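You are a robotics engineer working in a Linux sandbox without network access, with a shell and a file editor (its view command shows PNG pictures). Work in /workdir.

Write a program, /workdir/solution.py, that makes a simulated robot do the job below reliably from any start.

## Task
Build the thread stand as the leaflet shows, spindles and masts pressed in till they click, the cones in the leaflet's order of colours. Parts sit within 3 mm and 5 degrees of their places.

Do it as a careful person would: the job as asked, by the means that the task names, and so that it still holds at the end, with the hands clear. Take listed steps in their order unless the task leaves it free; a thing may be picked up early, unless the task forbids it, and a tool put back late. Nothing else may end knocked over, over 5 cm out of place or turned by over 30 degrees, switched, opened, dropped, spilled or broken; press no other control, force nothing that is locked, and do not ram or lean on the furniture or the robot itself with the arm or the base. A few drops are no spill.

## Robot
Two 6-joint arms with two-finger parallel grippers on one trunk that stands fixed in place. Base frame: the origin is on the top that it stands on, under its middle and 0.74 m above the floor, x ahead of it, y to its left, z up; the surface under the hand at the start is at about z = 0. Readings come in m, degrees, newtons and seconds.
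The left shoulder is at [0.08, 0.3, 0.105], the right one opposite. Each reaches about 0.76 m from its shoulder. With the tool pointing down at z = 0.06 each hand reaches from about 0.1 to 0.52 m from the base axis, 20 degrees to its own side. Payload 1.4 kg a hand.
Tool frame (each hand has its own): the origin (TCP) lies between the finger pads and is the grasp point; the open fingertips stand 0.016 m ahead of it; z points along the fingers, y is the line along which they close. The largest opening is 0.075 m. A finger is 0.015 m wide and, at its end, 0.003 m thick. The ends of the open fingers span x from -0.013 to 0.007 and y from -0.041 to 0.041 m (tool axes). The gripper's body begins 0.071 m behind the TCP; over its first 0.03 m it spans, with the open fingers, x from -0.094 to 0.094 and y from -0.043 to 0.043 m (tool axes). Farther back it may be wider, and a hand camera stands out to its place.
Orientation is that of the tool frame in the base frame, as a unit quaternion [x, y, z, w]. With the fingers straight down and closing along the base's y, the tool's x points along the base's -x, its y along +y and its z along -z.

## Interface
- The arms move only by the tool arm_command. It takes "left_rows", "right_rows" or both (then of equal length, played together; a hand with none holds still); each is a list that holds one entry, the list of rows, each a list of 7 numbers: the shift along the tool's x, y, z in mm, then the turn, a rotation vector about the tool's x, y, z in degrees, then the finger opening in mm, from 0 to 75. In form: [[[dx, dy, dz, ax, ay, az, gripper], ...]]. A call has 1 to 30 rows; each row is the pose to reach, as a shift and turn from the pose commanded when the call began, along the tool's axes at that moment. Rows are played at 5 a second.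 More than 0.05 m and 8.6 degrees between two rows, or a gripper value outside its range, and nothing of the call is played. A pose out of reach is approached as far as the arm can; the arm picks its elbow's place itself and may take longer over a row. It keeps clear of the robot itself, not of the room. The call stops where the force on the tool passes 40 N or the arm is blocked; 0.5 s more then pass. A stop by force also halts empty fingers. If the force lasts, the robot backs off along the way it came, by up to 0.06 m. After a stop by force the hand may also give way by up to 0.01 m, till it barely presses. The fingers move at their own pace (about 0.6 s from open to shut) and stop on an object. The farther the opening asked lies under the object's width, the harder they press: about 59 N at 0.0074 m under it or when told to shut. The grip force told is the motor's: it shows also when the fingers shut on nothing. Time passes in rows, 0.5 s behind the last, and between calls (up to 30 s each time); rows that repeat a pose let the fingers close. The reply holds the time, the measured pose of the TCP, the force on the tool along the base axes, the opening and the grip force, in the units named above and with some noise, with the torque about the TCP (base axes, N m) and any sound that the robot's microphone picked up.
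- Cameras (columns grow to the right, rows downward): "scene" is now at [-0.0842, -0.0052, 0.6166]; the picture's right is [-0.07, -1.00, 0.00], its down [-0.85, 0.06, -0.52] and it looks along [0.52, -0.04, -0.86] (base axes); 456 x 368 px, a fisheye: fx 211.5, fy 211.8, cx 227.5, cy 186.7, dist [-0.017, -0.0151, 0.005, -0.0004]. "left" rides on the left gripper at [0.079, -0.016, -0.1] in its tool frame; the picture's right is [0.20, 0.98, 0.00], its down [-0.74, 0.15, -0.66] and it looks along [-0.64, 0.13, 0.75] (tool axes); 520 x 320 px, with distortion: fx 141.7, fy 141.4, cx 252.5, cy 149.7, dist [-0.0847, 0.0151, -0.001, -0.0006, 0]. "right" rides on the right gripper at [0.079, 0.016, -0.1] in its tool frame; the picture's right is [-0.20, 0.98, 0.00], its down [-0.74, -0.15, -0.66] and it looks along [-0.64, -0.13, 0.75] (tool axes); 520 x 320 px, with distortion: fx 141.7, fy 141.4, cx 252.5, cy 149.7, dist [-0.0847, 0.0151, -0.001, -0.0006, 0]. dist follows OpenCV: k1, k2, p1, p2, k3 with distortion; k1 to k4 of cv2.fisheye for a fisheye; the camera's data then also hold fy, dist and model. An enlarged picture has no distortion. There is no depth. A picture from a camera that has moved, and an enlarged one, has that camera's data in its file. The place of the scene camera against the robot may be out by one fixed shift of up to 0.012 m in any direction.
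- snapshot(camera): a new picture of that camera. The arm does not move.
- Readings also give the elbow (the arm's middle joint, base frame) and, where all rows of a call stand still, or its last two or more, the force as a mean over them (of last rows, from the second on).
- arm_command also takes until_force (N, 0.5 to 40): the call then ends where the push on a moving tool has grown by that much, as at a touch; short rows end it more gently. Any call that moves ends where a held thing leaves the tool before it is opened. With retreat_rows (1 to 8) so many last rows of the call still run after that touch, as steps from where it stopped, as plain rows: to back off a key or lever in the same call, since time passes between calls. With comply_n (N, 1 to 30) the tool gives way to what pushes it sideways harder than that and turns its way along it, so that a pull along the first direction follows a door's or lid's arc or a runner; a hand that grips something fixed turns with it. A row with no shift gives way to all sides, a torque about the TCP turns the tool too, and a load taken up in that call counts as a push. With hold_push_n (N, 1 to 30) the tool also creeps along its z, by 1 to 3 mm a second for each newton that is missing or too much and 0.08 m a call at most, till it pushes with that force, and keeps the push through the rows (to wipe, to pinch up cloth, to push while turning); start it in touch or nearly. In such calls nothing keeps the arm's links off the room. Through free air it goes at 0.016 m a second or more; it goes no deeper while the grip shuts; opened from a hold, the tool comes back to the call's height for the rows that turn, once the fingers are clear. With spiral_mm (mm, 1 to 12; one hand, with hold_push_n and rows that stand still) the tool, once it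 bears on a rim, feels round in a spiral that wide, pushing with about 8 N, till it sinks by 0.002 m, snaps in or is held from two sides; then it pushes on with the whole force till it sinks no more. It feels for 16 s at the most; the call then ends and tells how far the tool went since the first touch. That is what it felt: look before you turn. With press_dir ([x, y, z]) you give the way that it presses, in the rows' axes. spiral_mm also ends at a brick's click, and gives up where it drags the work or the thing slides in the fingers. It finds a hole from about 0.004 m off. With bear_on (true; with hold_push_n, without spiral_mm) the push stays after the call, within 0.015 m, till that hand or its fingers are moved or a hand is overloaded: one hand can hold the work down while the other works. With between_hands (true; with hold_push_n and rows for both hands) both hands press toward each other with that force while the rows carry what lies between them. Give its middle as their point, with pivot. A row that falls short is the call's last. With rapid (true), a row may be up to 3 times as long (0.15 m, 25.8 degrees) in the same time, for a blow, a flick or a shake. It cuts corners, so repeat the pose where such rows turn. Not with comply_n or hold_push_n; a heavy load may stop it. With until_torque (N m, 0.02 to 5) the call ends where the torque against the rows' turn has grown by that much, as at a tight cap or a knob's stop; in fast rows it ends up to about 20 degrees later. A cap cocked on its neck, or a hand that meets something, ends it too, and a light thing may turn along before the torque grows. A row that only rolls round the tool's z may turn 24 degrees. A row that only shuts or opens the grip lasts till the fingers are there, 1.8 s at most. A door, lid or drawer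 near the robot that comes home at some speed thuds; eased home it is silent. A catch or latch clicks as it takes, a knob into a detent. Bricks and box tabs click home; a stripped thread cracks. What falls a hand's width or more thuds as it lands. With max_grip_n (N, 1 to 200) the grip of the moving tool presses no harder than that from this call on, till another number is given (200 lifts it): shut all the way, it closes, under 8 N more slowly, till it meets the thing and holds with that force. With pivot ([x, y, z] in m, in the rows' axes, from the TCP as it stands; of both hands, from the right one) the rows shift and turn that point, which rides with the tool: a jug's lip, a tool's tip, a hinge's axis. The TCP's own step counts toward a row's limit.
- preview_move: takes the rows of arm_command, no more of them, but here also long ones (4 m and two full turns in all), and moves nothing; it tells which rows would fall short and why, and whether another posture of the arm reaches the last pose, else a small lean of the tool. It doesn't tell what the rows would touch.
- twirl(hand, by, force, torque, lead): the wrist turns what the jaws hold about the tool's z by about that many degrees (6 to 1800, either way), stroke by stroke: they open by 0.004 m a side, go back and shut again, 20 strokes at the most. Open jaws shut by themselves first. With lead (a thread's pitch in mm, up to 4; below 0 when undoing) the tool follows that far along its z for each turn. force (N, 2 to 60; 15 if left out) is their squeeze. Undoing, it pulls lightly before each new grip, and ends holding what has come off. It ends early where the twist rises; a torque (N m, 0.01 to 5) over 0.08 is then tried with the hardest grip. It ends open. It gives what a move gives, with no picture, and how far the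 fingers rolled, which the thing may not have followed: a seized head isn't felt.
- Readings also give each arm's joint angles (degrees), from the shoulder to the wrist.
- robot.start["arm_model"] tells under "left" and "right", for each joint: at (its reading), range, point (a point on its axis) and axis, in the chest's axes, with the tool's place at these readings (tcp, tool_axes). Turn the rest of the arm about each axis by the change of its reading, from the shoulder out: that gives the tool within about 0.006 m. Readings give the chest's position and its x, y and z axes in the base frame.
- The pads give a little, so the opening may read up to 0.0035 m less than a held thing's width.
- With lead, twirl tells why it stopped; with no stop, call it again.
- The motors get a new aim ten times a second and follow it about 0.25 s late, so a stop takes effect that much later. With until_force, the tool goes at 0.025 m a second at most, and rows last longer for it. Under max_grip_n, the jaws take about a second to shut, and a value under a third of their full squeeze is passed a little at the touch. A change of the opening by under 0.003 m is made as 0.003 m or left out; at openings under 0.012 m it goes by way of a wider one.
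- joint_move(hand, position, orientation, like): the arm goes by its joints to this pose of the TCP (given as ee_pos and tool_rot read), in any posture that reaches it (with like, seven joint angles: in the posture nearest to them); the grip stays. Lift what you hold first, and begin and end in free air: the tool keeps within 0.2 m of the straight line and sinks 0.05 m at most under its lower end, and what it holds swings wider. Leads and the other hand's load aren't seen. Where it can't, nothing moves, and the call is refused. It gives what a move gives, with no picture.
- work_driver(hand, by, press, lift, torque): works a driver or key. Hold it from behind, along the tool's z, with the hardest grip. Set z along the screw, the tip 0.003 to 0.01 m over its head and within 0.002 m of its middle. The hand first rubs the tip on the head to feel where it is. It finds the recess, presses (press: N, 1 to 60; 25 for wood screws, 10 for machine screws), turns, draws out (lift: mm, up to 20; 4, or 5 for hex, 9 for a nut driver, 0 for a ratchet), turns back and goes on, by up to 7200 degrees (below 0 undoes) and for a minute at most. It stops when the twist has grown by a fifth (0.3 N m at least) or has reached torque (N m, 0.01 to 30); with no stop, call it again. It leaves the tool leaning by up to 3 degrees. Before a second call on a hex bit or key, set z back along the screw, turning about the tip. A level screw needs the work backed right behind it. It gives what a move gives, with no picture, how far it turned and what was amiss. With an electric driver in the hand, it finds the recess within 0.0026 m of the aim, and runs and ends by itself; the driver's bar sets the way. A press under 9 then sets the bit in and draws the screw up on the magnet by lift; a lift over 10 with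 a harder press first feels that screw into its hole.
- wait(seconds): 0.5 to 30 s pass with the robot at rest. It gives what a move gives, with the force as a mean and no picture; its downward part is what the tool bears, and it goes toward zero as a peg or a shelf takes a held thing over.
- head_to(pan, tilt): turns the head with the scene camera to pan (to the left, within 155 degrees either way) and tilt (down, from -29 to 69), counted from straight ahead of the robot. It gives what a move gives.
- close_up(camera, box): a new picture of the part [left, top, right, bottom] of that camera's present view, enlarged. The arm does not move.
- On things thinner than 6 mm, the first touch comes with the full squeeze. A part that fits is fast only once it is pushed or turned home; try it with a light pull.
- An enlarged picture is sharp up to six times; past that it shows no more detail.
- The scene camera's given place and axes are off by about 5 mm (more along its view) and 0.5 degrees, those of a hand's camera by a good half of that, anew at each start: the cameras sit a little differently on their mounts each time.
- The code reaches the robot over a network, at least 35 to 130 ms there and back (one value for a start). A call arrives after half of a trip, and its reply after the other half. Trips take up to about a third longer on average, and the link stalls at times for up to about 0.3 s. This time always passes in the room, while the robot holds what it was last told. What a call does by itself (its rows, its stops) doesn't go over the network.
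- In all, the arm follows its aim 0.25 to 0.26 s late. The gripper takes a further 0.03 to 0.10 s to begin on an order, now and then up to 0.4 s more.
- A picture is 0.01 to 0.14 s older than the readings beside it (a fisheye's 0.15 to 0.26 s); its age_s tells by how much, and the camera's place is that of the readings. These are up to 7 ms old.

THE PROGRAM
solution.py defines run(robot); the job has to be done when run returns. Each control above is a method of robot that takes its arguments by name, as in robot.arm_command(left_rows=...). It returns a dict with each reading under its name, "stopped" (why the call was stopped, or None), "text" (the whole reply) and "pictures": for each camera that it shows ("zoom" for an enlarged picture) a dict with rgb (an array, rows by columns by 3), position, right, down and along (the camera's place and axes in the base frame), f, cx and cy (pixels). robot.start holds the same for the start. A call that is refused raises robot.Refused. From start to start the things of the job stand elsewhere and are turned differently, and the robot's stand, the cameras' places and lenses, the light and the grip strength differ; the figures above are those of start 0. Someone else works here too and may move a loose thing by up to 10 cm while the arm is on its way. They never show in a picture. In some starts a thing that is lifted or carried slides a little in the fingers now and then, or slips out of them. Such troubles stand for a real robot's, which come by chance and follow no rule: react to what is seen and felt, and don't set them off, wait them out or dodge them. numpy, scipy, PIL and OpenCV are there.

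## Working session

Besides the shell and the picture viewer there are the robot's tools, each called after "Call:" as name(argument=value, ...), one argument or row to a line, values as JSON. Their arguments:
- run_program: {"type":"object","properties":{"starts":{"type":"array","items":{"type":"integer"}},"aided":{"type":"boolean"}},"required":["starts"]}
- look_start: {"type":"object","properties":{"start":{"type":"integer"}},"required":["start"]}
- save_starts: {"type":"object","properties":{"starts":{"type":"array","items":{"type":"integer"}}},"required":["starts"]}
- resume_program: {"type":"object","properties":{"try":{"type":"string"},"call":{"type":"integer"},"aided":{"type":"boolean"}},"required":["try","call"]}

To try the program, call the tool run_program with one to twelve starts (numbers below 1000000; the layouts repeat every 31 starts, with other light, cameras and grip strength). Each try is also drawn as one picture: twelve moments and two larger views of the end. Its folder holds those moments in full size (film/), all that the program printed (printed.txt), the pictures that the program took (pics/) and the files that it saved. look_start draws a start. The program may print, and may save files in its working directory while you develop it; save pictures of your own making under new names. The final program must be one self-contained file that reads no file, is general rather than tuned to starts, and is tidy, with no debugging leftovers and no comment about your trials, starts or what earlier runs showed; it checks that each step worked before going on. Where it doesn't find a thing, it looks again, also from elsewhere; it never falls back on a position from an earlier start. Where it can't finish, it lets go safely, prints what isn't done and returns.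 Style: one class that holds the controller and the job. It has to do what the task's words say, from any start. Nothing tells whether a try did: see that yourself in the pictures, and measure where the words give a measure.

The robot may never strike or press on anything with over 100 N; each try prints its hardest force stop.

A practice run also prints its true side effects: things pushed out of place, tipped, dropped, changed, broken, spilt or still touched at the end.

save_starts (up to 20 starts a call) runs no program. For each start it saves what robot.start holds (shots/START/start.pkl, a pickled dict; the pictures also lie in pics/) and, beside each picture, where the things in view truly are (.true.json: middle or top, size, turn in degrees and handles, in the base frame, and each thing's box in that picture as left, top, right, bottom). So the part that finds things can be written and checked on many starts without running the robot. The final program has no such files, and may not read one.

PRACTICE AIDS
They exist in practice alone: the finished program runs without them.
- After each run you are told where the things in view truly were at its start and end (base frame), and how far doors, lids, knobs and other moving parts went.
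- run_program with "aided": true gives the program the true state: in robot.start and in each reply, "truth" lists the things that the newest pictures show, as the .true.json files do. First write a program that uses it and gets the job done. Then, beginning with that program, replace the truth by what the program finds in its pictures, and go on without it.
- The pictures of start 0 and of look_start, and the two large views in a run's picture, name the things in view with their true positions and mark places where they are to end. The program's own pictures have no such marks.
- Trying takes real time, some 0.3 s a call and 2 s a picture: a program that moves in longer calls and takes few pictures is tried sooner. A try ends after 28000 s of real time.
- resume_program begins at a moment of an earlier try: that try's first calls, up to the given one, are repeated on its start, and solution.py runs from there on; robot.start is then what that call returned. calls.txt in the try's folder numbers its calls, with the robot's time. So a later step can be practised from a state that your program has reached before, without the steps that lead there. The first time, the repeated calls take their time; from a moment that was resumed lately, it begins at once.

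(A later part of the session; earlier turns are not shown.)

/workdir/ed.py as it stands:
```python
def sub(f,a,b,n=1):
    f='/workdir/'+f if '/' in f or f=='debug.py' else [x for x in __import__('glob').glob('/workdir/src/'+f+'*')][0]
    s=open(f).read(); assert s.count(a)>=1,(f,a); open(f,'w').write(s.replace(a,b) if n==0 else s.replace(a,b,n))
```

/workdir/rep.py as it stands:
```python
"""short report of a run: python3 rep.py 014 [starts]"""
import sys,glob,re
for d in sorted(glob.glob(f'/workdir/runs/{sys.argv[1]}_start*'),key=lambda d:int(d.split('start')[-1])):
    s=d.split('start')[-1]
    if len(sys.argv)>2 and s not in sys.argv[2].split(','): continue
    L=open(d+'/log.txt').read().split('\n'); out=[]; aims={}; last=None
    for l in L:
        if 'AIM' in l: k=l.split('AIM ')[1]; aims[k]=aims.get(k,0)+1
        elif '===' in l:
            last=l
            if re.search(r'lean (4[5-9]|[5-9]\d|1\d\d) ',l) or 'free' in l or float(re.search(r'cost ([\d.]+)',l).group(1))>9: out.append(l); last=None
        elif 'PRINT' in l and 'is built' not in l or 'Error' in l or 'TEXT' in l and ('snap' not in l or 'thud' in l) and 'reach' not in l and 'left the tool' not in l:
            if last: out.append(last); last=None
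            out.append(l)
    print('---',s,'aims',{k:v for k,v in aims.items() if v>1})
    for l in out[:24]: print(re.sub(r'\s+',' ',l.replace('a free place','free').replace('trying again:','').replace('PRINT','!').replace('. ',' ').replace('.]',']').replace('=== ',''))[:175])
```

Call:
run_program(
  starts=[0,1,4,7,10,12,14,18,19],
  aided=true,
)

```text
start 0: the program ran to its end; ended at 4515 s after 6325 calls; force stops 0; side effects: none; picture: runs/014_start0/film.png
truly, at the start (base frame, m): stand base middle [0.362, -0.108, 0.018], turned -90.0 degrees; cone holder middle [0.479, 0.06, 0.031], turned 14.0 degrees; machine cone middle [0.205, 0.073, 0.054], turned 69.0 degrees; cone holder middle [0.483, -0.034, 0.031], turned 0.0 degrees; machine cone middle [0.354, 0.225, 0.054], turned 32.0 degrees; cone holder middle [0.177, -0.208, 0.028], turned -135.0 degrees; machine cone middle [0.208, 0.205, 0.054], turned 154.0 degrees; cone holder middle [0.496, -0.106, 0.031], turned 115.0 degrees; machine cone middle [0.338, 0.127, 0.054], turned 150.0 degrees; cone holder middle [0.468, -0.217, 0.031], turned -156.0 degrees; machine cone middle [0.461, 0.208, 0.054], turned 71.0 degrees; guide bar middle [0.285, -0.067, 0.017], turned -90.0 degrees; spindle middle [0.248, -0.359, 0.071], turned 0.0 degrees; spindle middle [0.29, -0.356, 0.071], turned 0.0 degrees; spindle middle [0.332, -0.355, 0.07], turned -1.0 degrees; mast middle [0.452, -0.362, 0.104], turned 0.0 degrees
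truly, at the end (base frame, m): stand base middle [0.362, -0.108, 0.018], turned -90.0 degrees; cone holder middle [0.371, 0.008, 0.055], turned -37.0 degrees; machine cone middle [0.37, 0.008, 0.082], turned 60.0 degrees; cone holder middle [0.371, -0.05, 0.055], turned 9.0 degrees; machine cone middle [0.371, -0.051, 0.082], turned -28.0 degrees; cone holder middle [0.372, -0.224, 0.055], turned -134.0 degrees; machine cone middle [0.372, -0.109, 0.082], turned 146.0 degrees; cone holder middle [0.372, -0.108, 0.055], turned 146.0 degrees; machine cone middle [0.372, -0.166, 0.082], turned 160.0 degrees; cone holder middle [0.372, -0.165, 0.055], turned -116.0 degrees; machine cone middle [0.372, -0.224, 0.082], turned 75.0 degrees; guide bar middle [0.285, -0.067, 0.017], turned -90.0 degrees; mast middle [0.356, -0.344, 0.042], turned 89.0 degrees; mast middle [0.452, -0.462, 0.011], turned -53.0 degrees; pink banded cone middle [0.065, 0.605, 0.048], turned 0.0 degrees; orange banded cone middle [0.065, 0.527, 0.048], turned 70.0 degrees
not done: mast 1, mast 2, the guide bar

start 1: the program ran to its end; ended at 891 s after 735 calls; force stops 0; side effects: none; picture: runs/014_start1/film.png
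truly, at the start (base frame, m): stand base middle [0.359, -0.103, 0.018], turned -90.0 degrees; cone holder middle [0.178, -0.055, 0.029], turned -167.0 degrees; machine cone middle [0.461, -0.018, 0.054], turned -134.0 degrees; cone holder middle [0.522, 0.152, 0.031], turned 133.0 degrees; machine cone middle [0.463, 0.229, 0.054], turned 151.0 degrees; cone holder middle [0.48, -0.103, 0.031], turned 0.0 degrees; machine cone middle [0.121, 0.082, 0.019], turned -100.0 degrees; cone holder middle [0.53, -0.423, 0.031], turned 108.0 degrees; machine cone middle [0.233, 0.231, 0.054], turned -10.0 degrees; cone holder middle [0.365, -0.429, 0.031], turned -158.0 degrees; machine cone middle [0.38, 0.176, 0.054], turned 114.0 degrees; guide bar middle [0.245, -0.103, 0.024], turned -90.0 degrees; spindle middle [0.244, -0.353, 0.071], turned 0.0 degrees; spindle middle [0.286, -0.353, 0.071], turned 0.0 degrees; spindle middle [0.328, -0.353, 0.071], turned 0.0 degrees; mast middle [0.454, -0.353, 0.104], turned 0.0 degrees
truly, at the end (base frame, m): stand base middle [0.359, -0.103, 0.018], turned -90.0 degrees; cone holder middle [0.369, -0.161, 0.055], turned -164.0 degrees; machine cone middle [0.368, 0.014, 0.082], turned -154.0 degrees; cone holder middle [0.368, 0.013, 0.055], turned 52.0 degrees; machine cone middle [0.369, -0.046, 0.082], turned 101.0 degrees; cone holder middle [0.368, -0.045, 0.055], turned 34.0 degrees; machine cone middle [0.368, -0.103, 0.082], turned 92.0 degrees; cone holder middle [0.368, -0.22, 0.055], turned 127.0 degrees; machine cone middle [0.369, -0.162, 0.082], turned -29.0 degrees; cone holder middle [0.368, -0.103, 0.055], turned -59.0 degrees; machine cone middle [0.367, -0.22, 0.082], turned 113.0 degrees; guide bar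 middle [0.368, -0.104, 0.17], turned -90.0 degrees; mast middle [0.368, 0.052, 0.098], turned 72.0 degrees; mast middle [0.368, -0.259, 0.098], turned 40.0 degrees; pink banded cone middle [0.065, 0.605, 0.048], turned 0.0 degrees; orange banded cone middle [0.065, 0.527, 0.048], turned 70.0 degrees
the stand is built

start 4: the program ran to its end; ended at 1349 s after 1427 calls; force stops 0; side effects: none; picture: runs/014_start4/film.png
truly, at the start (base frame, m): stand base middle [0.358, -0.1, 0.018], turned -90.0 degrees; cone holder middle [0.458, 0.062, 0.031], turned 177.0 degrees; machine cone middle [0.476, 0.233, 0.054], turned 156.0 degrees; cone holder middle [0.48, -0.027, 0.031], turned 0.0 degrees; machine cone middle [0.295, 0.212, 0.054], turned 50.0 degrees; cone holder middle [0.459, -0.239, 0.031], turned 42.0 degrees; machine cone middle [0.114, 0.092, 0.019], turned 92.0 degrees; cone holder middle [0.457, -0.115, 0.031], turned 150.0 degrees; machine cone middle [0.218, 0.208, 0.054], turned -173.0 degrees; machine cone middle [0.385, 0.247, 0.054], turned -37.0 degrees; guide bar middle [0.177, -0.17, 0.006], turned 90.0 degrees; spindle middle [0.244, -0.35, 0.071], turned 0.0 degrees; spindle middle [0.286, -0.35, 0.071], turned 0.0 degrees; spindle middle [0.328, -0.35, 0.071], turned 0.0 degrees; spindle middle [0.37, -0.35, 0.071], turned 0.0 degrees; spindle middle [0.412, -0.35, 0.071], turned 0.0 degrees
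truly, at the end (base frame, m): stand base middle [0.358, -0.1, 0.018], turned -90.0 degrees; cone holder middle [0.367, 0.016, 0.055], turned 160.0 degrees; machine cone middle [0.367, 0.016, 0.082], turned 106.0 degrees; cone holder middle [0.368, -0.043, 0.055], turned -2.0 degrees; machine cone middle [0.369, -0.043, 0.082], turned 10.0 degrees; cone holder middle [0.367, -0.1, 0.055], turned 102.0 degrees; machine cone middle [0.367, -0.099, 0.082], turned 136.0 degrees; cone holder middle [0.368, -0.158, 0.055], turned 154.0 degrees; machine cone middle [0.367, -0.157, 0.082], turned 168.0 degrees; cone holder middle [0.368, -0.215, 0.055], turned -44.0 degrees; machine cone middle [0.367, -0.215, 0.082], turned -46.0 degrees; guide bar middle [0.368, -0.1, 0.17], turned 90.0 degrees; mast middle [0.369, 0.055, 0.098], turned 74.0 degrees; mast middle [0.368, -0.255, 0.098], turned 52.0 degrees; pink banded cone middle [0.065, 0.605, 0.048], turned 0.0 degrees; orange banded cone middle [0.065, 0.527, 0.048], turned 70.0 degrees
the stand is built

start 7: the program ran to its end; ended at 1099 s after 984 calls; force stops 0; side effects: none; picture: runs/014_start7/film.png
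truly, at the start (base frame, m): stand base middle [0.358, -0.1, 0.018], turned -90.0 degrees; cone holder middle [0.48, 0.046, 0.031], turned 0.0 degrees; machine cone middle [0.291, 0.128, 0.054], turned -53.0 degrees; cone holder middle [0.472, -0.076, 0.031], turned 64.0 degrees; machine cone middle [0.113, 0.152, 0.019], turned -106.0 degrees; cone holder middle [0.481, 0.197, 0.031], turned -160.0 degrees; machine cone middle [0.48, 0.12, 0.054], turned -79.0 degrees; cone holder middle [0.462, -0.183, 0.031], turned 14.0 degrees; machine cone middle [0.397, 0.205, 0.054], turned -3.0 degrees; cone holder middle [0.48, -0.246, 0.031], turned 0.0 degrees; machine cone middle [0.313, 0.222, 0.054], turned 11.0 degrees; guide bar middle [0.245, -0.1, 0.024], turned -90.0 degrees; spindle middle [0.244, -0.35, 0.071], turned 0.0 degrees; spindle middle [0.286, -0.35, 0.071], turned 0.0 degrees; spindle middle [0.328, -0.35, 0.071], turned 0.0 degrees; mast middle [0.454, -0.35, 0.104], turned 0.0 degrees
truly, at the end (base frame, m): stand base middle [0.358, -0.1, 0.018], turned -90.0 degrees; cone holder middle [0.368, -0.043, 0.055], turned -19.0 degrees; machine cone middle [0.367, 0.016, 0.082], turned -73.0 degrees; cone holder middle [0.368, -0.101, 0.055], turned 74.0 degrees; machine cone middle [0.368, -0.042, 0.082], turned 86.0 degrees; cone holder middle [0.367, 0.016, 0.055], turned 151.0 degrees; machine cone middle [0.368, -0.102, 0.082], turned -129.0 degrees; cone holder middle [0.369, -0.158, 0.055], turned 45.0 degrees; machine cone middle [0.37, -0.159, 0.082], turned -6.0 degrees; cone holder middle [0.368, -0.216, 0.055], turned 10.0 degrees; machine cone middle [0.368, -0.216, 0.082], turned 0.0 degrees; guide bar middle [0.369, -0.101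, 0.17], turned -90.0 degrees; mast middle [0.368, 0.055, 0.098], turned 79.0 degrees; mast middle [0.368, -0.256, 0.098], turned 50.0 degrees; pink banded cone middle [0.065, 0.605, 0.048], turned 0.0 degrees; orange banded cone middle [0.065, 0.527, 0.048], turned 70.0 degrees
the stand is built

start 10: the program ran to its end; ended at 1979 s after 2191 calls; force stops 0; side effects: none; picture: runs/014_start10/film.png
truly, at the start (base frame, m): stand base middle [0.358, -0.1, 0.018], turned -90.0 degrees; cone holder middle [0.48, 0.046, 0.031], turned 0.0 degrees; machine cone middle [0.128, 0.161, 0.019], turned 90.0 degrees; cone holder middle [0.47, -0.216, 0.031], turned 34.0 degrees; machine cone middle [0.423, 0.222, 0.054], turned -117.0 degrees; cone holder middle [0.478, -0.066, 0.031], turned -17.0 degrees; machine cone middle [0.226, 0.132, 0.054], turned 166.0 degrees; cone holder middle [0.445, -0.416, 0.031], turned 179.0 degrees; machine cone middle [0.335, 0.135, 0.054], turned 150.0 degrees; cone holder middle [0.57, -0.373, 0.031], turned 95.0 degrees; machine cone middle [0.501, 0.166, 0.054], turned -113.0 degrees; guide bar middle [0.245, -0.1, 0.024], turned -90.0 degrees; spindle middle [0.244, -0.35, 0.071], turned 0.0 degrees; spindle middle [0.286, -0.35, 0.071], turned 0.0 degrees; spindle middle [0.328, -0.35, 0.071], turned 0.0 degrees; spindle middle [0.37, -0.35, 0.071], turned 0.0 degrees
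truly, at the end (base frame, m): stand base middle [0.359, -0.1, 0.018], turned -90.0 degrees; cone holder middle [0.369, 0.016, 0.055], turned -28.0 degrees; machine cone middle [0.369, 0.016, 0.082], turned -161.0 degrees; cone holder middle [0.368, -0.042, 0.055], turned 83.0 degrees; machine cone middle [0.368, -0.043, 0.082], turned -168.0 degrees; cone holder middle [0.368, -0.1, 0.055], turned 13.0 degrees; machine cone middle [0.367, -0.1, 0.082], turned 164.0 degrees; cone holder middle [0.368, -0.157, 0.055], turned -52.0 degrees; machine cone middle [0.369, -0.158, 0.082], turned 165.0 degrees; cone holder middle [0.367, -0.216, 0.055], turned 89.0 degrees; machine cone middle [0.366, -0.216, 0.082], turned -103.0 degrees; guide bar middle [0.369, -0.099, 0.17], turned -91.0 degrees; mast middle [0.37, 0.055, 0.098], turned 89.0 degrees; mast middle [0.368, -0.254, 0.098], turned 61.0 degrees; pink banded cone middle [0.065, 0.605, 0.048], turned 0.0 degrees; orange banded cone middle [0.065, 0.527, 0.048], turned 70.0 degrees
the stand is built

start 12: the program ran to its end; ended at 1013 s after 787 calls; force stops 0; side effects: none; picture: runs/014_start12/film.png
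truly, at the start (base frame, m): stand base middle [0.358, -0.15, 0.018], turned -90.0 degrees; cone holder middle [0.485, 0.034, 0.031], turned 145.0 degrees; machine cone middle [0.263, 0.173, 0.054], turned 127.0 degrees; cone holder middle [0.48, -0.077, 0.031], turned 0.0 degrees; machine cone middle [0.35, 0.198, 0.054], turned -129.0 degrees; cone holder middle [0.467, -0.153, 0.031], turned -14.0 degrees; machine cone middle [0.255, 0.085, 0.054], turned 100.0 degrees; cone holder middle [0.578, -0.406, 0.031], turned 87.0 degrees; machine cone middle [0.413, 0.12, 0.054], turned -82.0 degrees; cone holder middle [0.464, -0.317, 0.031], turned -112.0 degrees; machine cone middle [0.492, 0.16, 0.054], turned -163.0 degrees; guide bar middle [0.185, -0.099, 0.011], turned 96.0 degrees; spindle middle [0.244, -0.4, 0.071], turned 0.0 degrees; spindle middle [0.286, -0.4, 0.071], turned 0.0 degrees; mast middle [0.454, -0.4, 0.104], turned 0.0 degrees; mast middle [0.496, -0.4, 0.104], turned 0.0 degrees
truly, at the end (base frame, m): stand base middle [0.359, -0.15, 0.018], turned -90.0 degrees; cone holder middle [0.369, -0.208, 0.055], turned 135.0 degrees; machine cone middle [0.369, -0.035, 0.082], turned 117.0 degrees; cone holder middle [0.368, -0.034, 0.055], turned 8.0 degrees; machine cone middle [0.35, 0.198, 0.054], turned -129.0 degrees; cone holder middle [0.369, -0.092, 0.055], turned 8.0 degrees; machine cone middle [0.367, -0.15, 0.082], turned 80.0 degrees; machine cone middle [0.369, -0.208, 0.082], turned -63.0 degrees; machine cone middle [0.368, -0.267, 0.082], turned -165.0 degrees; guide bar middle [0.185, -0.099, 0.011], turned 96.0 degrees; mast middle [0.451, -0.4, 0.104], turned 0.0 degrees; mast middle [0.493, -0.4, 0.104], turned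 0.0 degrees; pink banded cone middle [0.065, 0.555, 0.048], turned 0.0 degrees; teal banded cone middle [0.143, 0.555, 0.048], turned 140.0 degrees; knurled nut middle [0.255, -0.7, 0.085], turned -90.0 degrees; cracked drive wheel middle [0.255, -0.7, 0.069], turned 0.0 degrees
not done: cone 2, mast 1, mast 2, the guide bar

start 14: the program ran to its end; ended at 1699 s after 1611 calls; force stops 0; side effects: none; picture: runs/014_start14/film.png
truly, at the start (base frame, m): stand base middle [0.339, -0.106, 0.018], turned -88.0 degrees; cone holder middle [0.481, 0.166, 0.031], turned 155.0 degrees; machine cone middle [0.47, -0.104, 0.054], turned -69.0 degrees; cone holder middle [0.26, 0.212, 0.031], turned 2.0 degrees; machine cone middle [0.084, 0.102, 0.019], turned 91.0 degrees; cone holder middle [0.44, 0.048, 0.031], turned -177.0 degrees; machine cone middle [0.191, 0.228, 0.054], turned -91.0 degrees; cone holder middle [0.508, -0.435, 0.031], turned -109.0 degrees; machine cone middle [0.274, 0.123, 0.054], turned 46.0 degrees; cone holder middle [0.401, -0.424, 0.031], turned 175.0 degrees; machine cone middle [0.34, 0.313, 0.019], turned 167.0 degrees; guide bar middle [0.223, -0.122, 0.024], turned -90.0 degrees; spindle middle [0.232, -0.359, 0.071], turned 2.0 degrees; spindle middle [0.274, -0.358, 0.071], turned 2.0 degrees; spindle middle [0.316, -0.357, 0.071], turned 2.0 degrees; spindle middle [0.358, -0.356, 0.071], turned 2.0 degrees
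truly, at the end (base frame, m): stand base middle [0.339, -0.106, 0.018], turned -88.0 degrees; cone holder middle [0.348, -0.105, 0.055], turned 112.0 degrees; machine cone middle [0.345, 0.009, 0.082], turned -43.0 degrees; cone holder middle [0.352, -0.221, 0.055], turned -126.0 degrees; machine cone middle [0.348, -0.046, 0.082], turned -110.0 degrees; cone holder middle [0.35, -0.164, 0.055], turned -83.0 degrees; machine cone middle [0.348, -0.104, 0.082], turned -109.0 degrees; cone holder middle [0.345, 0.01, 0.055], turned -48.0 degrees; machine cone middle [0.349, -0.165, 0.082], turned 60.0 degrees; cone holder middle [0.347, -0.047, 0.055], turned -71.0 degrees; machine cone middle [0.351, -0.22, 0.082], turned 107.0 degrees; guide bar middle [0.348, -0.106, 0.17], turned -88.0 degrees; mast middle [0.344, 0.049, 0.098], turned 81.0 degrees; mast middle [0.354, -0.261, 0.098], turned 66.0 degrees; pink banded cone middle [0.065, 0.605, 0.048], turned 0.0 degrees; orange banded cone middle [0.065, 0.527, 0.048], turned 70.0 degrees
the stand is built

start 18: the program ran to its end; ended at 1041 s after 836 calls; force stops 0; side effects: none; picture: runs/014_start18/film.png
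truly, at the start (base frame, m): stand base middle [0.358, -0.1, 0.018], turned -90.0 degrees; cone holder middle [0.448, 0.139, 0.031], turned 154.0 degrees; machine cone middle [0.529, 0.148, 0.054], turned -177.0 degrees; cone holder middle [0.48, -0.027, 0.031], turned 0.0 degrees; machine cone middle [0.119, 0.161, 0.019], turned 83.0 degrees; cone holder middle [0.48, -0.1, 0.031], turned 0.0 degrees; machine cone middle [0.45, 0.056, 0.054], turned 90.0 degrees; cone holder middle [0.498, -0.418, 0.031], turned 10.0 degrees; machine cone middle [0.351, 0.226, 0.054], turned 174.0 degrees; cone holder middle [0.478, -0.188, 0.031], turned -147.0 degrees; machine cone middle [0.12, 0.115, 0.019], turned -78.0 degrees; guide bar middle [0.245, -0.1, 0.024], turned -90.0 degrees; spindle middle [0.244, -0.35, 0.071], turned 0.0 degrees; spindle middle [0.286, -0.35, 0.071], turned 0.0 degrees; spindle middle [0.328, -0.35, 0.071], turned 0.0 degrees; spindle middle [0.37, -0.35, 0.071], turned 0.0 degrees
truly, at the end (base frame, m): stand base middle [0.358, -0.1, 0.018], turned -90.0 degrees; cone holder middle [0.368, 0.017, 0.055], turned 100.0 degrees; machine cone middle [0.368, 0.017, 0.082], turned 133.0 degrees; cone holder middle [0.367, -0.042, 0.055], turned -1.0 degrees; machine cone middle [0.367, -0.042, 0.082], turned -135.0 degrees; cone holder middle [0.368, -0.157, 0.055], turned -40.0 degrees; machine cone middle [0.368, -0.1, 0.082], turned 140.0 degrees; cone holder middle [0.368, -0.215, 0.055], turned 32.0 degrees; machine cone middle [0.368, -0.158, 0.082], turned 173.0 degrees; cone holder middle [0.368, -0.1, 0.055], turned -114.0 degrees; machine cone middle [0.367, -0.215, 0.082], turned -59.0 degrees; guide bar middle [0.368, -0.1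, 0.17], turned -90.0 degrees; mast middle [0.368, 0.055, 0.098], turned 79.0 degrees; mast middle [0.369, -0.255, 0.098], turned 51.0 degrees; pink banded cone middle [0.065, 0.605, 0.048], turned 0.0 degrees; orange banded cone middle [0.065, 0.527, 0.048], turned 70.0 degrees
the stand is built

start 19: the program ran to its end; ended at 2429 s after 3189 calls; force stops 0; side effects: none; picture: runs/014_start19/film.png
truly, at the start (base frame, m): stand base middle [0.352, -0.138, 0.018], turned -92.0 degrees; cone holder middle [0.477, 0.004, 0.031], turned -2.0 degrees; machine cone middle [0.414, 0.095, 0.054], turned -2.0 degrees; cone holder middle [0.481, 0.079, 0.031], turned 135.0 degrees; machine cone middle [0.273, 0.105, 0.054], turned -100.0 degrees; cone holder middle [0.48, -0.077, 0.031], turned -34.0 degrees; machine cone middle [0.469, 0.166, 0.054], turned -89.0 degrees; cone holder middle [0.448, -0.165, 0.031], turned -88.0 degrees; machine cone middle [0.198, 0.096, 0.054], turned -9.0 degrees; cone holder middle [0.449, -0.293, 0.031], turned -164.0 degrees; machine cone middle [0.158, 0.258, 0.019], turned -154.0 degrees; guide bar middle [0.192, -0.155, 0.012], turned -86.0 degrees; spindle middle [0.231, -0.385, 0.071], turned -2.0 degrees; spindle middle [0.273, -0.386, 0.071], turned -2.0 degrees; spindle middle [0.315, -0.387, 0.071], turned -2.0 degrees; spindle middle [0.399, -0.39, 0.071], turned -2.0 degrees
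truly, at the end (base frame, m): stand base middle [0.352, -0.138, 0.018], turned -92.0 degrees; cone holder middle [0.36, -0.196, 0.055], turned 16.0 degrees; machine cone middle [0.366, -0.023, 0.082], turned -43.0 degrees; cone holder middle [0.359, -0.254, 0.055], turned 83.0 degrees; machine cone middle [0.362, -0.08, 0.082], turned -91.0 degrees; cone holder middle [0.362, -0.138, 0.055], turned 13.0 degrees; machine cone middle [0.362, -0.138, 0.082], turned -83.0 degrees; cone holder middle [0.365, -0.023, 0.055], turned -47.0 degrees; machine cone middle [0.361, -0.197, 0.082], turned -8.0 degrees; cone holder middle [0.363, -0.081, 0.055], turned -94.0 degrees; machine cone middle [0.359, -0.254, 0.082], turned 112.0 degrees; guide bar middle [0.192, -0.155, 0.012], turned -86.0 degrees; mast middle [0.4, -0.406, 0.042], turned -91.0 degrees; mast middle [0.365, 0.016, 0.098], turned 82.0 degrees; pink banded cone middle [0.065, 0.555, 0.048], turned 0.0 degrees; knurled nut middle [0.255, -0.7, 0.085], turned -90.0 degrees
not done: mast 2, the guide bar
```

```bash
cd /workdir && python3 rep.py 014
```

```text
--- 0 aims {'spindle 5': 2, 'holder 5': 2, 'mast 1': 54, 'a free place': 43}
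 473 holder black -> holder 5 2s cost 6.1 left [ 178 -198 26] lean 9 grip 50/48 | take 0.0 p[ 173 -189 49] hd -74 tilt 53 open 45 | put 3.0 p[ 370 -205 78] hd -80 tilt 50
 503 TEXT ['stopped in row 5 (left hand): the arm was blocked; the commanded pose is now the measured one'] w 0.0175 0.0479
 503 ! the left arm stopped: stopped in row 5 (left hand): the arm was blocked; the commanded pose is now the measured one
 509 ! the holder cannot be put down in this grip
 511 TEXT ['stopped in row 13 (left hand): the arm was blocked; the commanded pose is now the measured one'] w 0.0175 0.0479
 511 ! the left arm stopped: stopped in row 13 (left hand): the arm was blocked; the commanded pose is now the measured one
 512 TEXT ['stopped in row 3 (left hand): the arm was blocked; the commanded pose is now the measured one'] w 0.0182 0.0479
 512 ! the left arm stopped: stopped in row 3 (left hand): the arm was blocked; the commanded pose is now the measured one
 513 TEXT ['stopped in row 1 (left hand): the arm was blocked; the commanded pose is now the measured one'] w 0.0182 0.0479
 513 ! the left arm stopped: stopped in row 1 (left hand): the arm was blocked; the commanded pose is now the measured one
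 514 TEXT ['stopped in row 1 (left hand): the arm was blocked (hand on something outside); the commanded pose is now the measured one'] w 0.0445 0.0479
 514 ! the left arm stopped: stopped in row 1 (left hand): the arm was blocked (hand on something outside); the commanded pose is now the measured one
 515 TEXT ['stopped in row 1 (left hand): the arm was blocked (hand on something outside); the commanded pose is now the measured one'] w 0.0448 0.0479
 515 ! the left arm stopped: stopped in row 1 (left hand): the arm was blocked (hand on something outside); the commanded pose is now the measured one
 873 mast steel -> mast 1 0s cost 1.2 right [ 451 -351 104] lean 5 grip 25/115 | take 0.1 p[ 449 -353 135] hd 6 tilt 29 open 35 | put 0.5 p[371 58 129] hd 80 tilt 25
1367 ! mast 1 does not go in
1848 ! mast 1 does not go in
2337 ! free does not go in
2816 ! free does not go in
2853 mast steel -> mast 1 0s cost 2.4 right [ 500 -341 104] lean 5 grip 40/115 | take 0.0 p[ 500 -338 135] hd -5 tilt 40 open 35 | put 0.6 p[371 58 129] hd 70 tilt 40
3357 ! mast 1 does not go in
3848 ! mast 1 does not go in
4263 mast steel -> mast 1 0s cost 2.5 right [ 460 -340 104] lean 3 grip 30/144 | take 0.0 p[ 458 -338 164] hd -3 tilt 27 open 35 | put 0.4 p[370 54 158] hd 80 tilt 30
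4774 ! mast 1 does not go in
--- 1 aims {}
 567 cone blue -> free 38s cost 15.3 left [120 89 20] lean 95 grip 100/65 | take 1.0 p[102 87 25] hd -174 tilt 5 open 60 | put 9.9 p[310 182 30] hd 90 tilt 5
 589 cone blue -> cone 3 1s cost 6.8 left [310 164 24] lean 96 grip 55/80 | take 2.5 p[310 197 26] hd -90 tilt 41 open 59 | put 1.2 p[366 -91 115] hd -70 tilt 55
--- 4 aims {'mast 1': 10, 'mast 2': 2, 'the guide bar': 2}
 257 holder black -> holder 1 1s cost 3.6 left [460 66 30] lean 0 grip 20/34 | take 0.0 p[460 66 39] hd -30 tilt 20 open 47 | put 3.4 p[369 20 64] hd -80 tilt 20
 266 ! the left arm stopped: stopped in row 1 (left hand): the held thing left the tool; the commanded pose is now the measured one
 703 cone blue -> free 26s cost 14.0 left [115 98 19] lean 94 grip 60/70 | take 3.7 p[92 99 24] hd -13 tilt 35 open 60 | put 6.7 p[311 171 76] hd -100 tilt 60
 776 mast steel -> mast 1 0s cost 1.5 right [ 453 -339 104] lean 4 grip 30/115 | take 0.0 p[ 453 -337 135] hd -18 tilt 31 open 35 | put 0.4 p[369 59 129] hd 80 tilt 30
1198 ! mast 1 does not go in
--- 7 aims {'spindle 2': 2, 'holder 2': 2, 'mast 1': 2, 'mast 2': 9, 'the guide bar': 5}
 570 cone yellow -> free 31s cost 24.6 left [103 148 20] lean 95 grip 90/22 | take 8.9 p[127 148 29] hd 0 tilt 5 open 52 | put 9.5 p[298 132 34] hd -90 tilt 5
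 594 cone yellow -> cone 2 0s cost 5.8 left [300 154 26] lean 95 grip 55/80 | take 2.0 p[300 187 29] hd -91 tilt 40 open 59 | put 0.7 p[358 -39 115] hd -80 tilt 55
--- 10 aims {'spindle 3': 2, 'mast 1': 5, 'mast 2': 7, 'the guide bar': 51}
 559 cone red -> free 17s cost 14.9 left [129 167 19] lean 94 grip 100/22 | take 0.3 p[155 167 21] hd 180 tilt 6 open 67 | put 8.6 p[309 159 27] hd 90 tilt 5
 593 cone red -> cone 1 0s cost 5.0 left [311 183 25] lean 96 grip 55/70 | take 1.8 p[311 206 28] hd -90 tilt 41 open 60 | put 0.6 p[366 25 105] hd -60 tilt 55
 914 bar navy -> the guide bar 1s cost 5.8 left [247 -95 21] lean 1 grip 40/14 | take 0.6 p[248 -30 27] hd -91 tilt 41 open 46 | put 0.9 p[368 -32 178] hd -90 tilt 40
1160 ! the guide bar does not go in
1375 ! the guide bar does not go in
1389 bar navy -> the guide bar 1s cost 7.9 right [ 253 -100 15] lean 1 grip 35/14 | take 2.4 p[254 -47 22] hd 89 tilt 34 open 46 | put 1.6 p[368 -44 178] hd 90 tilt 35
1579 ! the guide bar does not go in
1657 bar navy -> the guide bar 1s cost 7.3 left [369 -97 179] lean 3 grip 40/10 | take 1.2 p[370 -7 179] hd -93 tilt 42 open 46 | put 1.0 p[368 -6 174] hd -90 tilt 40
1901 ! the guide bar does not go in
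2108 ! the guide bar does not go in
--- 12 aims {'spindle 1': 4}
 297 holder black -> holder 1 1s cost 3.6 left [473 41 31] lean 1 grip 20/34 | take 0.0 p[473 41 40] hd -29 tilt 20 open 47 | put 3.3 p[355 -26 64] hd -81 tilt 20
 306 ! the fingers did not close on the holder
 534 cone yellow -> cone 2 0s cost 2.0 left [339 206 54] lean 0 grip 30/66 | take 0.0 p[339 206 73] hd -21 tilt 30 open 60 | put 1.0 p[354 -84 100] hd -61 tilt 30
 539 ! a cone is not where it was
 636 cone yellow -> cone 2 0s cost 2.0 left [339 206 55] lean 0 grip 35/66 | take 0.0 p[339 206 73] hd -21 tilt 35 open 60 | put 0.4 p[354 -84 100] hd -81 tilt 35
 641 ! a cone is not where it was
 647 cone yellow -> cone 2 0s cost 2.0 left [339 206 54] lean 0 grip 35/66 | take 0.0 p[339 206 73] hd -21 tilt 35 open 60 | put 0.4 p[354 -84 100] hd -81 tilt 35
 652 ! a cone is not where it was
 658 cone yellow -> cone 2 0s cost 2.0 left [339 206 54] lean 0 grip 35/66 | take 0.0 p[339 206 73] hd -21 tilt 35 open 60 | put 0.4 p[354 -84 100] hd -81 tilt 35
 663 ! a cone is not where it was
 669 cone yellow -> cone 2 0s cost 2.0 left [339 206 54] lean 0 grip 35/66 | take 0.0 p[339 206 73] hd -20 tilt 35 open 60 | put 0.4 p[354 -84 100] hd -81 tilt 35
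 674 ! a cone is not where it was
 680 cone yellow -> cone 2 0s cost 2.0 left [339 206 55] lean 0 grip 35/66 | take 0.0 p[339 206 73] hd -20 tilt 35 open 60 | put 0.4 p[354 -84 100] hd -81 tilt 35
 685 ! a cone is not where it was
 691 cone yellow -> cone 2 0s cost 2.0 left [339 206 54] lean 0 grip 35/66 | take 0.0 p[339 206 73] hd -21 tilt 35 open 60 | put 0.4 p[354 -84 100] hd -81 tilt 35
 696 ! a cone is not where it was
 702 cone yellow -> cone 2 0s cost 2.0 left [339 206 54] lean 0 grip 35/66 | take 0.0 p[339 206 73] hd -20 tilt 35 open 60 | put 0.4 p[354 -84 100] hd -81 tilt 35
 707 ! a cone is not where it was
 713 cone yellow -> cone 2 0s cost 2.0 left [339 206 54] lean 0 grip 35/66 | take 0.0 p[339 206 73] hd -20 tilt 35 open 60 | put 0.4 p[354 -84 100] hd -81 tilt 35
 718 ! a cone is not where it was
 724 cone yellow -> cone 2 0s cost 2.0 left [339 206 54] lean 0 grip 35/66 | take 0.0 p[339 206 73] hd -20 tilt 35 open 60 | put 0.4 p[354 -84 100] hd -81 tilt 35
 729 ! a cone is not where it was
 735 cone yellow -> cone 2 0s cost 2.0 left [339 206 54] lean 0 grip 35/66 | take 0.0 p[339 206 73] hd -21 tilt 35 open 60 | put 0.4 p[354 -84 100] hd -81 tilt 35
 740 ! a cone is not where it was
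--- 14 aims {'mast 1': 2, 'mast 2': 7, 'the guide bar': 2}
 237 holder black -> holder 1 1s cost 3.6 left [488 175 31] lean 1 grip 20/34 | take 0.0 p[487 175 40] hd -19 tilt 20 open 47 | put 3.3 p[353 18 64] hd -78 tilt 20
 249 ! the left arm stopped: stopped in row 1 (left hand): the held thing left the tool; the commanded pose is now the measured one
 258 holder black -> holder 1 1s cost 3.6 left [448 56 31] lean 0 grip 20/34 | take 0.0 p[448 56 40] hd -30 tilt 20 open 47 | put 3.3 p[353 18 64] hd -78 tilt 20
 267 ! the left arm stopped: stopped in row 1 (left hand): the held thing left the tool; the commanded pose is now the measured one
 276 holder black -> holder 1 1s cost 3.7 left [265 219 32] lean 0 grip 15/34 | take 0.1 p[265 219 41] hd -0 tilt 15 open 47 | put 3.5 p[353 18 64] hd -78 tilt 15
 291 ! the fingers did not close on the holder
 581 holder black -> holder 5 2s cost 5.7 right [251 219 31] lean 0 grip 40/50 | take 0.8 p[250 213 56] hd 90 tilt 40 open 36 | put 2.0 p[ 355 -217 80] hd 32 tilt 40
 596 ! the fingers did not close on the holder
 604 holder black -> free 8s cost 6.7 left [246 239 31] lean 1 grip 10/34 | take 0.2 p[246 239 40] hd 6 tilt 10 open 47 | put 6.5 p[136 -66 34] hd -80 tilt 10
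 918 cone green -> free 34s cost 12.8 left [345 321 19] lean 96 grip 70/68 | take 3.1 p[344 343 23] hd -71 tilt 27 open 60 | put 6.9 p[138 -60 68] hd -110 tilt 70
1024 cone yellow -> free 28s cost 14.6 left [ 90 108 20] lean 95 grip 70/68 | take 3.2 p[ 68 108 24] hd -15 tilt 26 open 60 | put 7.6 p[319 374 68] hd 80 tilt 70
1038 TEXT ['the left forearm leant on something, up to 12 N'] w 0.0361 0.0617
1039 TEXT ['the left forearm leant on something, up to 10 N'] w 0.0611 0.0617
1040 TEXT ['the left forearm leant on something, up to 7 N'] w 0.0611 0.0617
--- 18 aims {'mast 1': 4}
 507 cone green -> free 40s cost 21.9 left [123 104 19] lean 95 grip 60/80 | take 10.7 p[ 91 105 23] hd 8 tilt 35 open 44 | put 7.1 p[293 157 86] hd -100 tilt 60
 567 cone yellow -> free 26s cost 15.9 left [122 151 19] lean 94 grip 90/22 | take 0.5 p[147 150 21] hd -3 tilt 4 open 67 | put 9.6 p[292 125 27] hd -90 tilt 5
 590 cone yellow -> cone 2 0s cost 5.8 left [289 151 26] lean 95 grip 55/80 | take 2.0 p[290 184 29] hd -91 tilt 40 open 59 | put 0.8 p[372 -45 115] hd -80 tilt 55
--- 19 aims {'spindle 1': 4, 'mast 1': 36, 'a free place': 36, 'mast 2': 18}
 371 holder black -> holder 3 2s cost 4.3 right [473 -2 31] lean 2 grip 30/42 | take 0.2 p[474 -2 48] hd 64 tilt 29 open 45 | put 2.6 p[ 355 -145 72] hd 58 tilt 30
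 376 ! a holder is not where it was
 639 cone green -> free 26s cost 20.5 right [150 253 20] lean 95 grip 140/17 | take 2.0 p[171 230 27] hd 132 tilt 45 open 58 | put 12.2 p[240 97 32] hd 43 tilt 45
 664 cone green -> free 12s cost 9.0 left [267 118 25] lean 96 grip 65/69 | take 1.1 p[284 133 29] hd -139 tilt 31 open 60 | put 5.2 p[258 123 75] hd -50 tilt 65
 726 mast steel -> mast 1 0s cost 0.8 right [ 433 -393 104] lean 2 grip 20/115 | take 0.1 p[ 433 -392 135] hd -17 tilt 21 open 35 | put 0.4 p[359 10 129] hd 68 tilt 20
 936 ! mast 1 does not go in
1109 ! mast 1 does not go in
1339 ! free does not go in
1607 ! free does not go in
1616 mast steel -> mast 1 0s cost 1.1 right [ 476 -398 104] lean 0 grip 25/115 | take 0.0 p[ 476 -398 135] hd -11 tilt 25 open 35 | put 0.5 p[359 10 129] hd 88 tilt 25
1922 ! mast 1 does not go in
2193 mast steel -> mast 2 0s cost 1.6 right [ 425 -403 104] lean 8 grip 20/135 | take 0.0 p[ 419 -407 155] hd -6 tilt 25 open 35 | put 0.8 p[ 351 -299 149] hd 28 tilt 20
2460 ! mast 2 does not go in
2627 ! mast 2 does not go in
2853 ! free does not go in
3080 ! free does not go in
3118 ! looking again: there is no way to take a mast
3152 ! looking again: there is no way to take a mast
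3186 ! looking again: there is no way to take a mast
3188 ! not done: mast 2, the guide bar
```

```bash
cd /workdir
awk '$1>=776 && $1<=880' runs/014_start4/log.txt | grep -vE 'insp' | cut -c1-150 | head -60
```

```text
 776 ===  mast steel -> mast 1 0s cost 1.5 right [ 453. -339. 104.] lean 4 grip 30/115 | take 0.0 p[ 453. -337. 135.] hd -18 tilt 31 open 35 | put 0.4
 777   travel right p[ 416. -325. 199.] hd -18 tilt 31 err [-1.4 2.1 -0.5] 0.1s
 778   reg False [0. 0. 0.] 9
 780    fit mast d [ 0.4 -0.3 -0.2] [ 0. -3.7 -0. ] m 0.57 s 0.72 nv 2 c [ 447.8 -339.7 103.6] lean 5.7 
 781   glide [ 418.2 -328.6 182.7] err [-0.9 5.9 0.8] F [2.7 0.2 1.8] w 35.5
 782   glide [ 445.8 -337.3 134.5] err [-1. 5.2 2.2] F [0.2 0.4 1.8] w 35.5
 789   settle 7 [-0.1 -1.2 0.4]
 790   fingers 9.3
 791   glide [ 445.7 -334.2 174. ] err [1.8 1.9 0.5] F [-1.9 0.5 -2.1] w 9.3
 792   travel right p[369. 59. 163.] hd 80 tilt 30 err [-3.7 3.6 0.6] 0.1s
 793   reg False [0. 0. 0.] 9
 795    fit mast d [-0.3 1.2 -1.2] [0.8 0.3 0.1] m 0.64 s 0.56 nv 2 c [365.8 63. 131.4] lean 0.9 
 796   AIM mast 1
 797   reg False [0. 0. 0.] 9
 799    fit mast d [-0.3 -0.1 0.4] [-0. 0.2 -0. ] m 0.64 s 0.56 nv 2 c [365.8 63. 131.8] lean 0.8 
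 800   glide [368.6 59.5 149.5] err [-1.7 1.6 -0.5] F [3.9 3.6 1.4] w 9.3
 801   reg False [0. 0. 0.] 9
 803    fit mast d [-0. -0. -1.3] [-0.3 0.1 0. ] m 0.64 s 0.56 nv 2 c [367.2 61.6 116.2] lean 0.5 
 811   settle 8 [-0. -0.5 0.8]
 812   reg False [0. 0. 0.] 9
 814    fit mast d [0.1 0.1 1. ] [ 0.2 -0.1 -0. ] m 0.60 s 0.56 nv 2 c [368.5 60.4 118.3] lean 0.5 
 815   glide [368.5 59.4 135.8] err [-0.4 2.7 9. ] F [3.7 3.1 5.9] w 9.6
 816   glide [368.5 59.4 153.8] err [-1. 2.6 1.8] F [-3.1 -1.6 -2. ] w 9.6
 817   AIM mast 1
 818   reg False [0. 0. 0.] 9
 820    fit mast d [-0.4 -1.4 -0.8] [-0.4 0.1 0. ] m 0.57 s 0.56 nv 2 c [367. 60.9 123. ] lean 0.5 
 821   glide [368.6 60. 150.6] err [-0.6 2.6 1.5] F [ 1. -0.2 1.3] w 9.6
 822   reg False [0. 0. 0.] 9
 824    fit mast d [0.3 0.1 1.1] [ 0. -0.2 0. ] m 0.55 s 0.56 nv 2 c [367.8 62.1 120.5] lean 0.6 
 832   settle 8 [ 3.8 -3.3 0.5]
 833   reg False [0. 0. 0.] 9
 835    fit mast d [0.3 1.1 0.2] [ 0.2 -0. 0.1] m 0.61 s 0.55 nv 2 c [365.4 63.6 117.8] lean 0.1 
 836   glide [368.4 59.2 149.3] err [-3.2 3.9 -0.1] F [-1.5 0.7 -1.4] w 9.6
 844   settle 8 [ 3.1 -1.2 2.4]
 845   reg False [0. 0. 0.] 9
 847    fit mast d [-0.1 -0.4 0.4] [-0. -0. -0.] m 0.59 s 0.56 nv 2 c [365. 61.4 116. ] lean 0.9 
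 855   settle 8 [ 2.6 -2.1 -0.4]
 856   reg False [0. 0. 0.] 9
 858    fit mast d [ 0.1 0.4 -0.8] [0. 0. 0.1] m 0.63 s 0.56 nv 2 c [365.9 62.3 117.7] lean 0.5 
 866   settle 8 [ 2.7 -2.6 0.4]
 867   glide [368.4 59.2 135.7] err [-2.8 2.6 8.7] F [2.2 2.7 3.6] w 9.6
 868   glide [368.4 59.2 153.7] err [-0.7 4.2 3.2] F [-2.8 -2.1 -0.9] w 9.6
 869   AIM mast 1
 870   reg False [0. 0. 0.] 9
 872    fit mast d [ 0.2 0.3 -0.2] [ 0. -0.1 -0. ] m 0.62 s 0.56 nv 2 c [367.3 63.4 125. ] lean 0.9 
 873   glide [369.4 59.1 149.9] err [-0.7 3.9 1.5] F [-2.6 -1.8 -0.8] w 9.6
 874   reg False [0. 0. 0.] 9
 876    fit mast d [ 0.2 0.9 -0.8] [0.1 0. 0.1] m 0.57 s 0.56 nv 2 c [368.6 64. 118.7] lean 0.7 
 877   glide [369.1 58.3 150.6] err [-4.5 1.7 -0.4] F [-3.3 -2.3 -1.9] w 9.6
```

```bash
cd /workdir && ls && wc -l src/*.py debug.py && cat mk.sh
```

```text
__pycache__
a.txt
b.txt
debug.py
dev.py
ed.py
exp.py
final.py
g1.py
g2.py
main.py
mk.sh
mont.py
pics
prof.out
psim.py
rep.py
runs
shots
solution.py
src
src_v1
src_v2
start0
t.py
t10.py
t11.py
t12.py
t13.py
t14.py
t15.py
t16.py
t17.py
t18.py
t19.py
t2.py
t3.py
t4.py
t5.py
t6.py
t7.py
t8.py
t9.py
v1.py
v2.py
view
x_prev.py
x_skip.py
   160 src/10_kin.py
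    87 src/20_view.py
   174 src/30_base.py
   153 src/35_arm.py
   141 src/40_shapes.py
   153 src/50_fit.py
   150 src/55_find.py
   207 src/60_plan.py
   726 src/70_job.py
   107 debug.py
  2058 total
cd /workdir; cat src/*.py > final.py; if [ "$1" = final ]; then cp final.py solution.py; else cat final.py debug.py $1 > solution.py; fi; python3 -m py_compile solution.py; wc -l final.py
```

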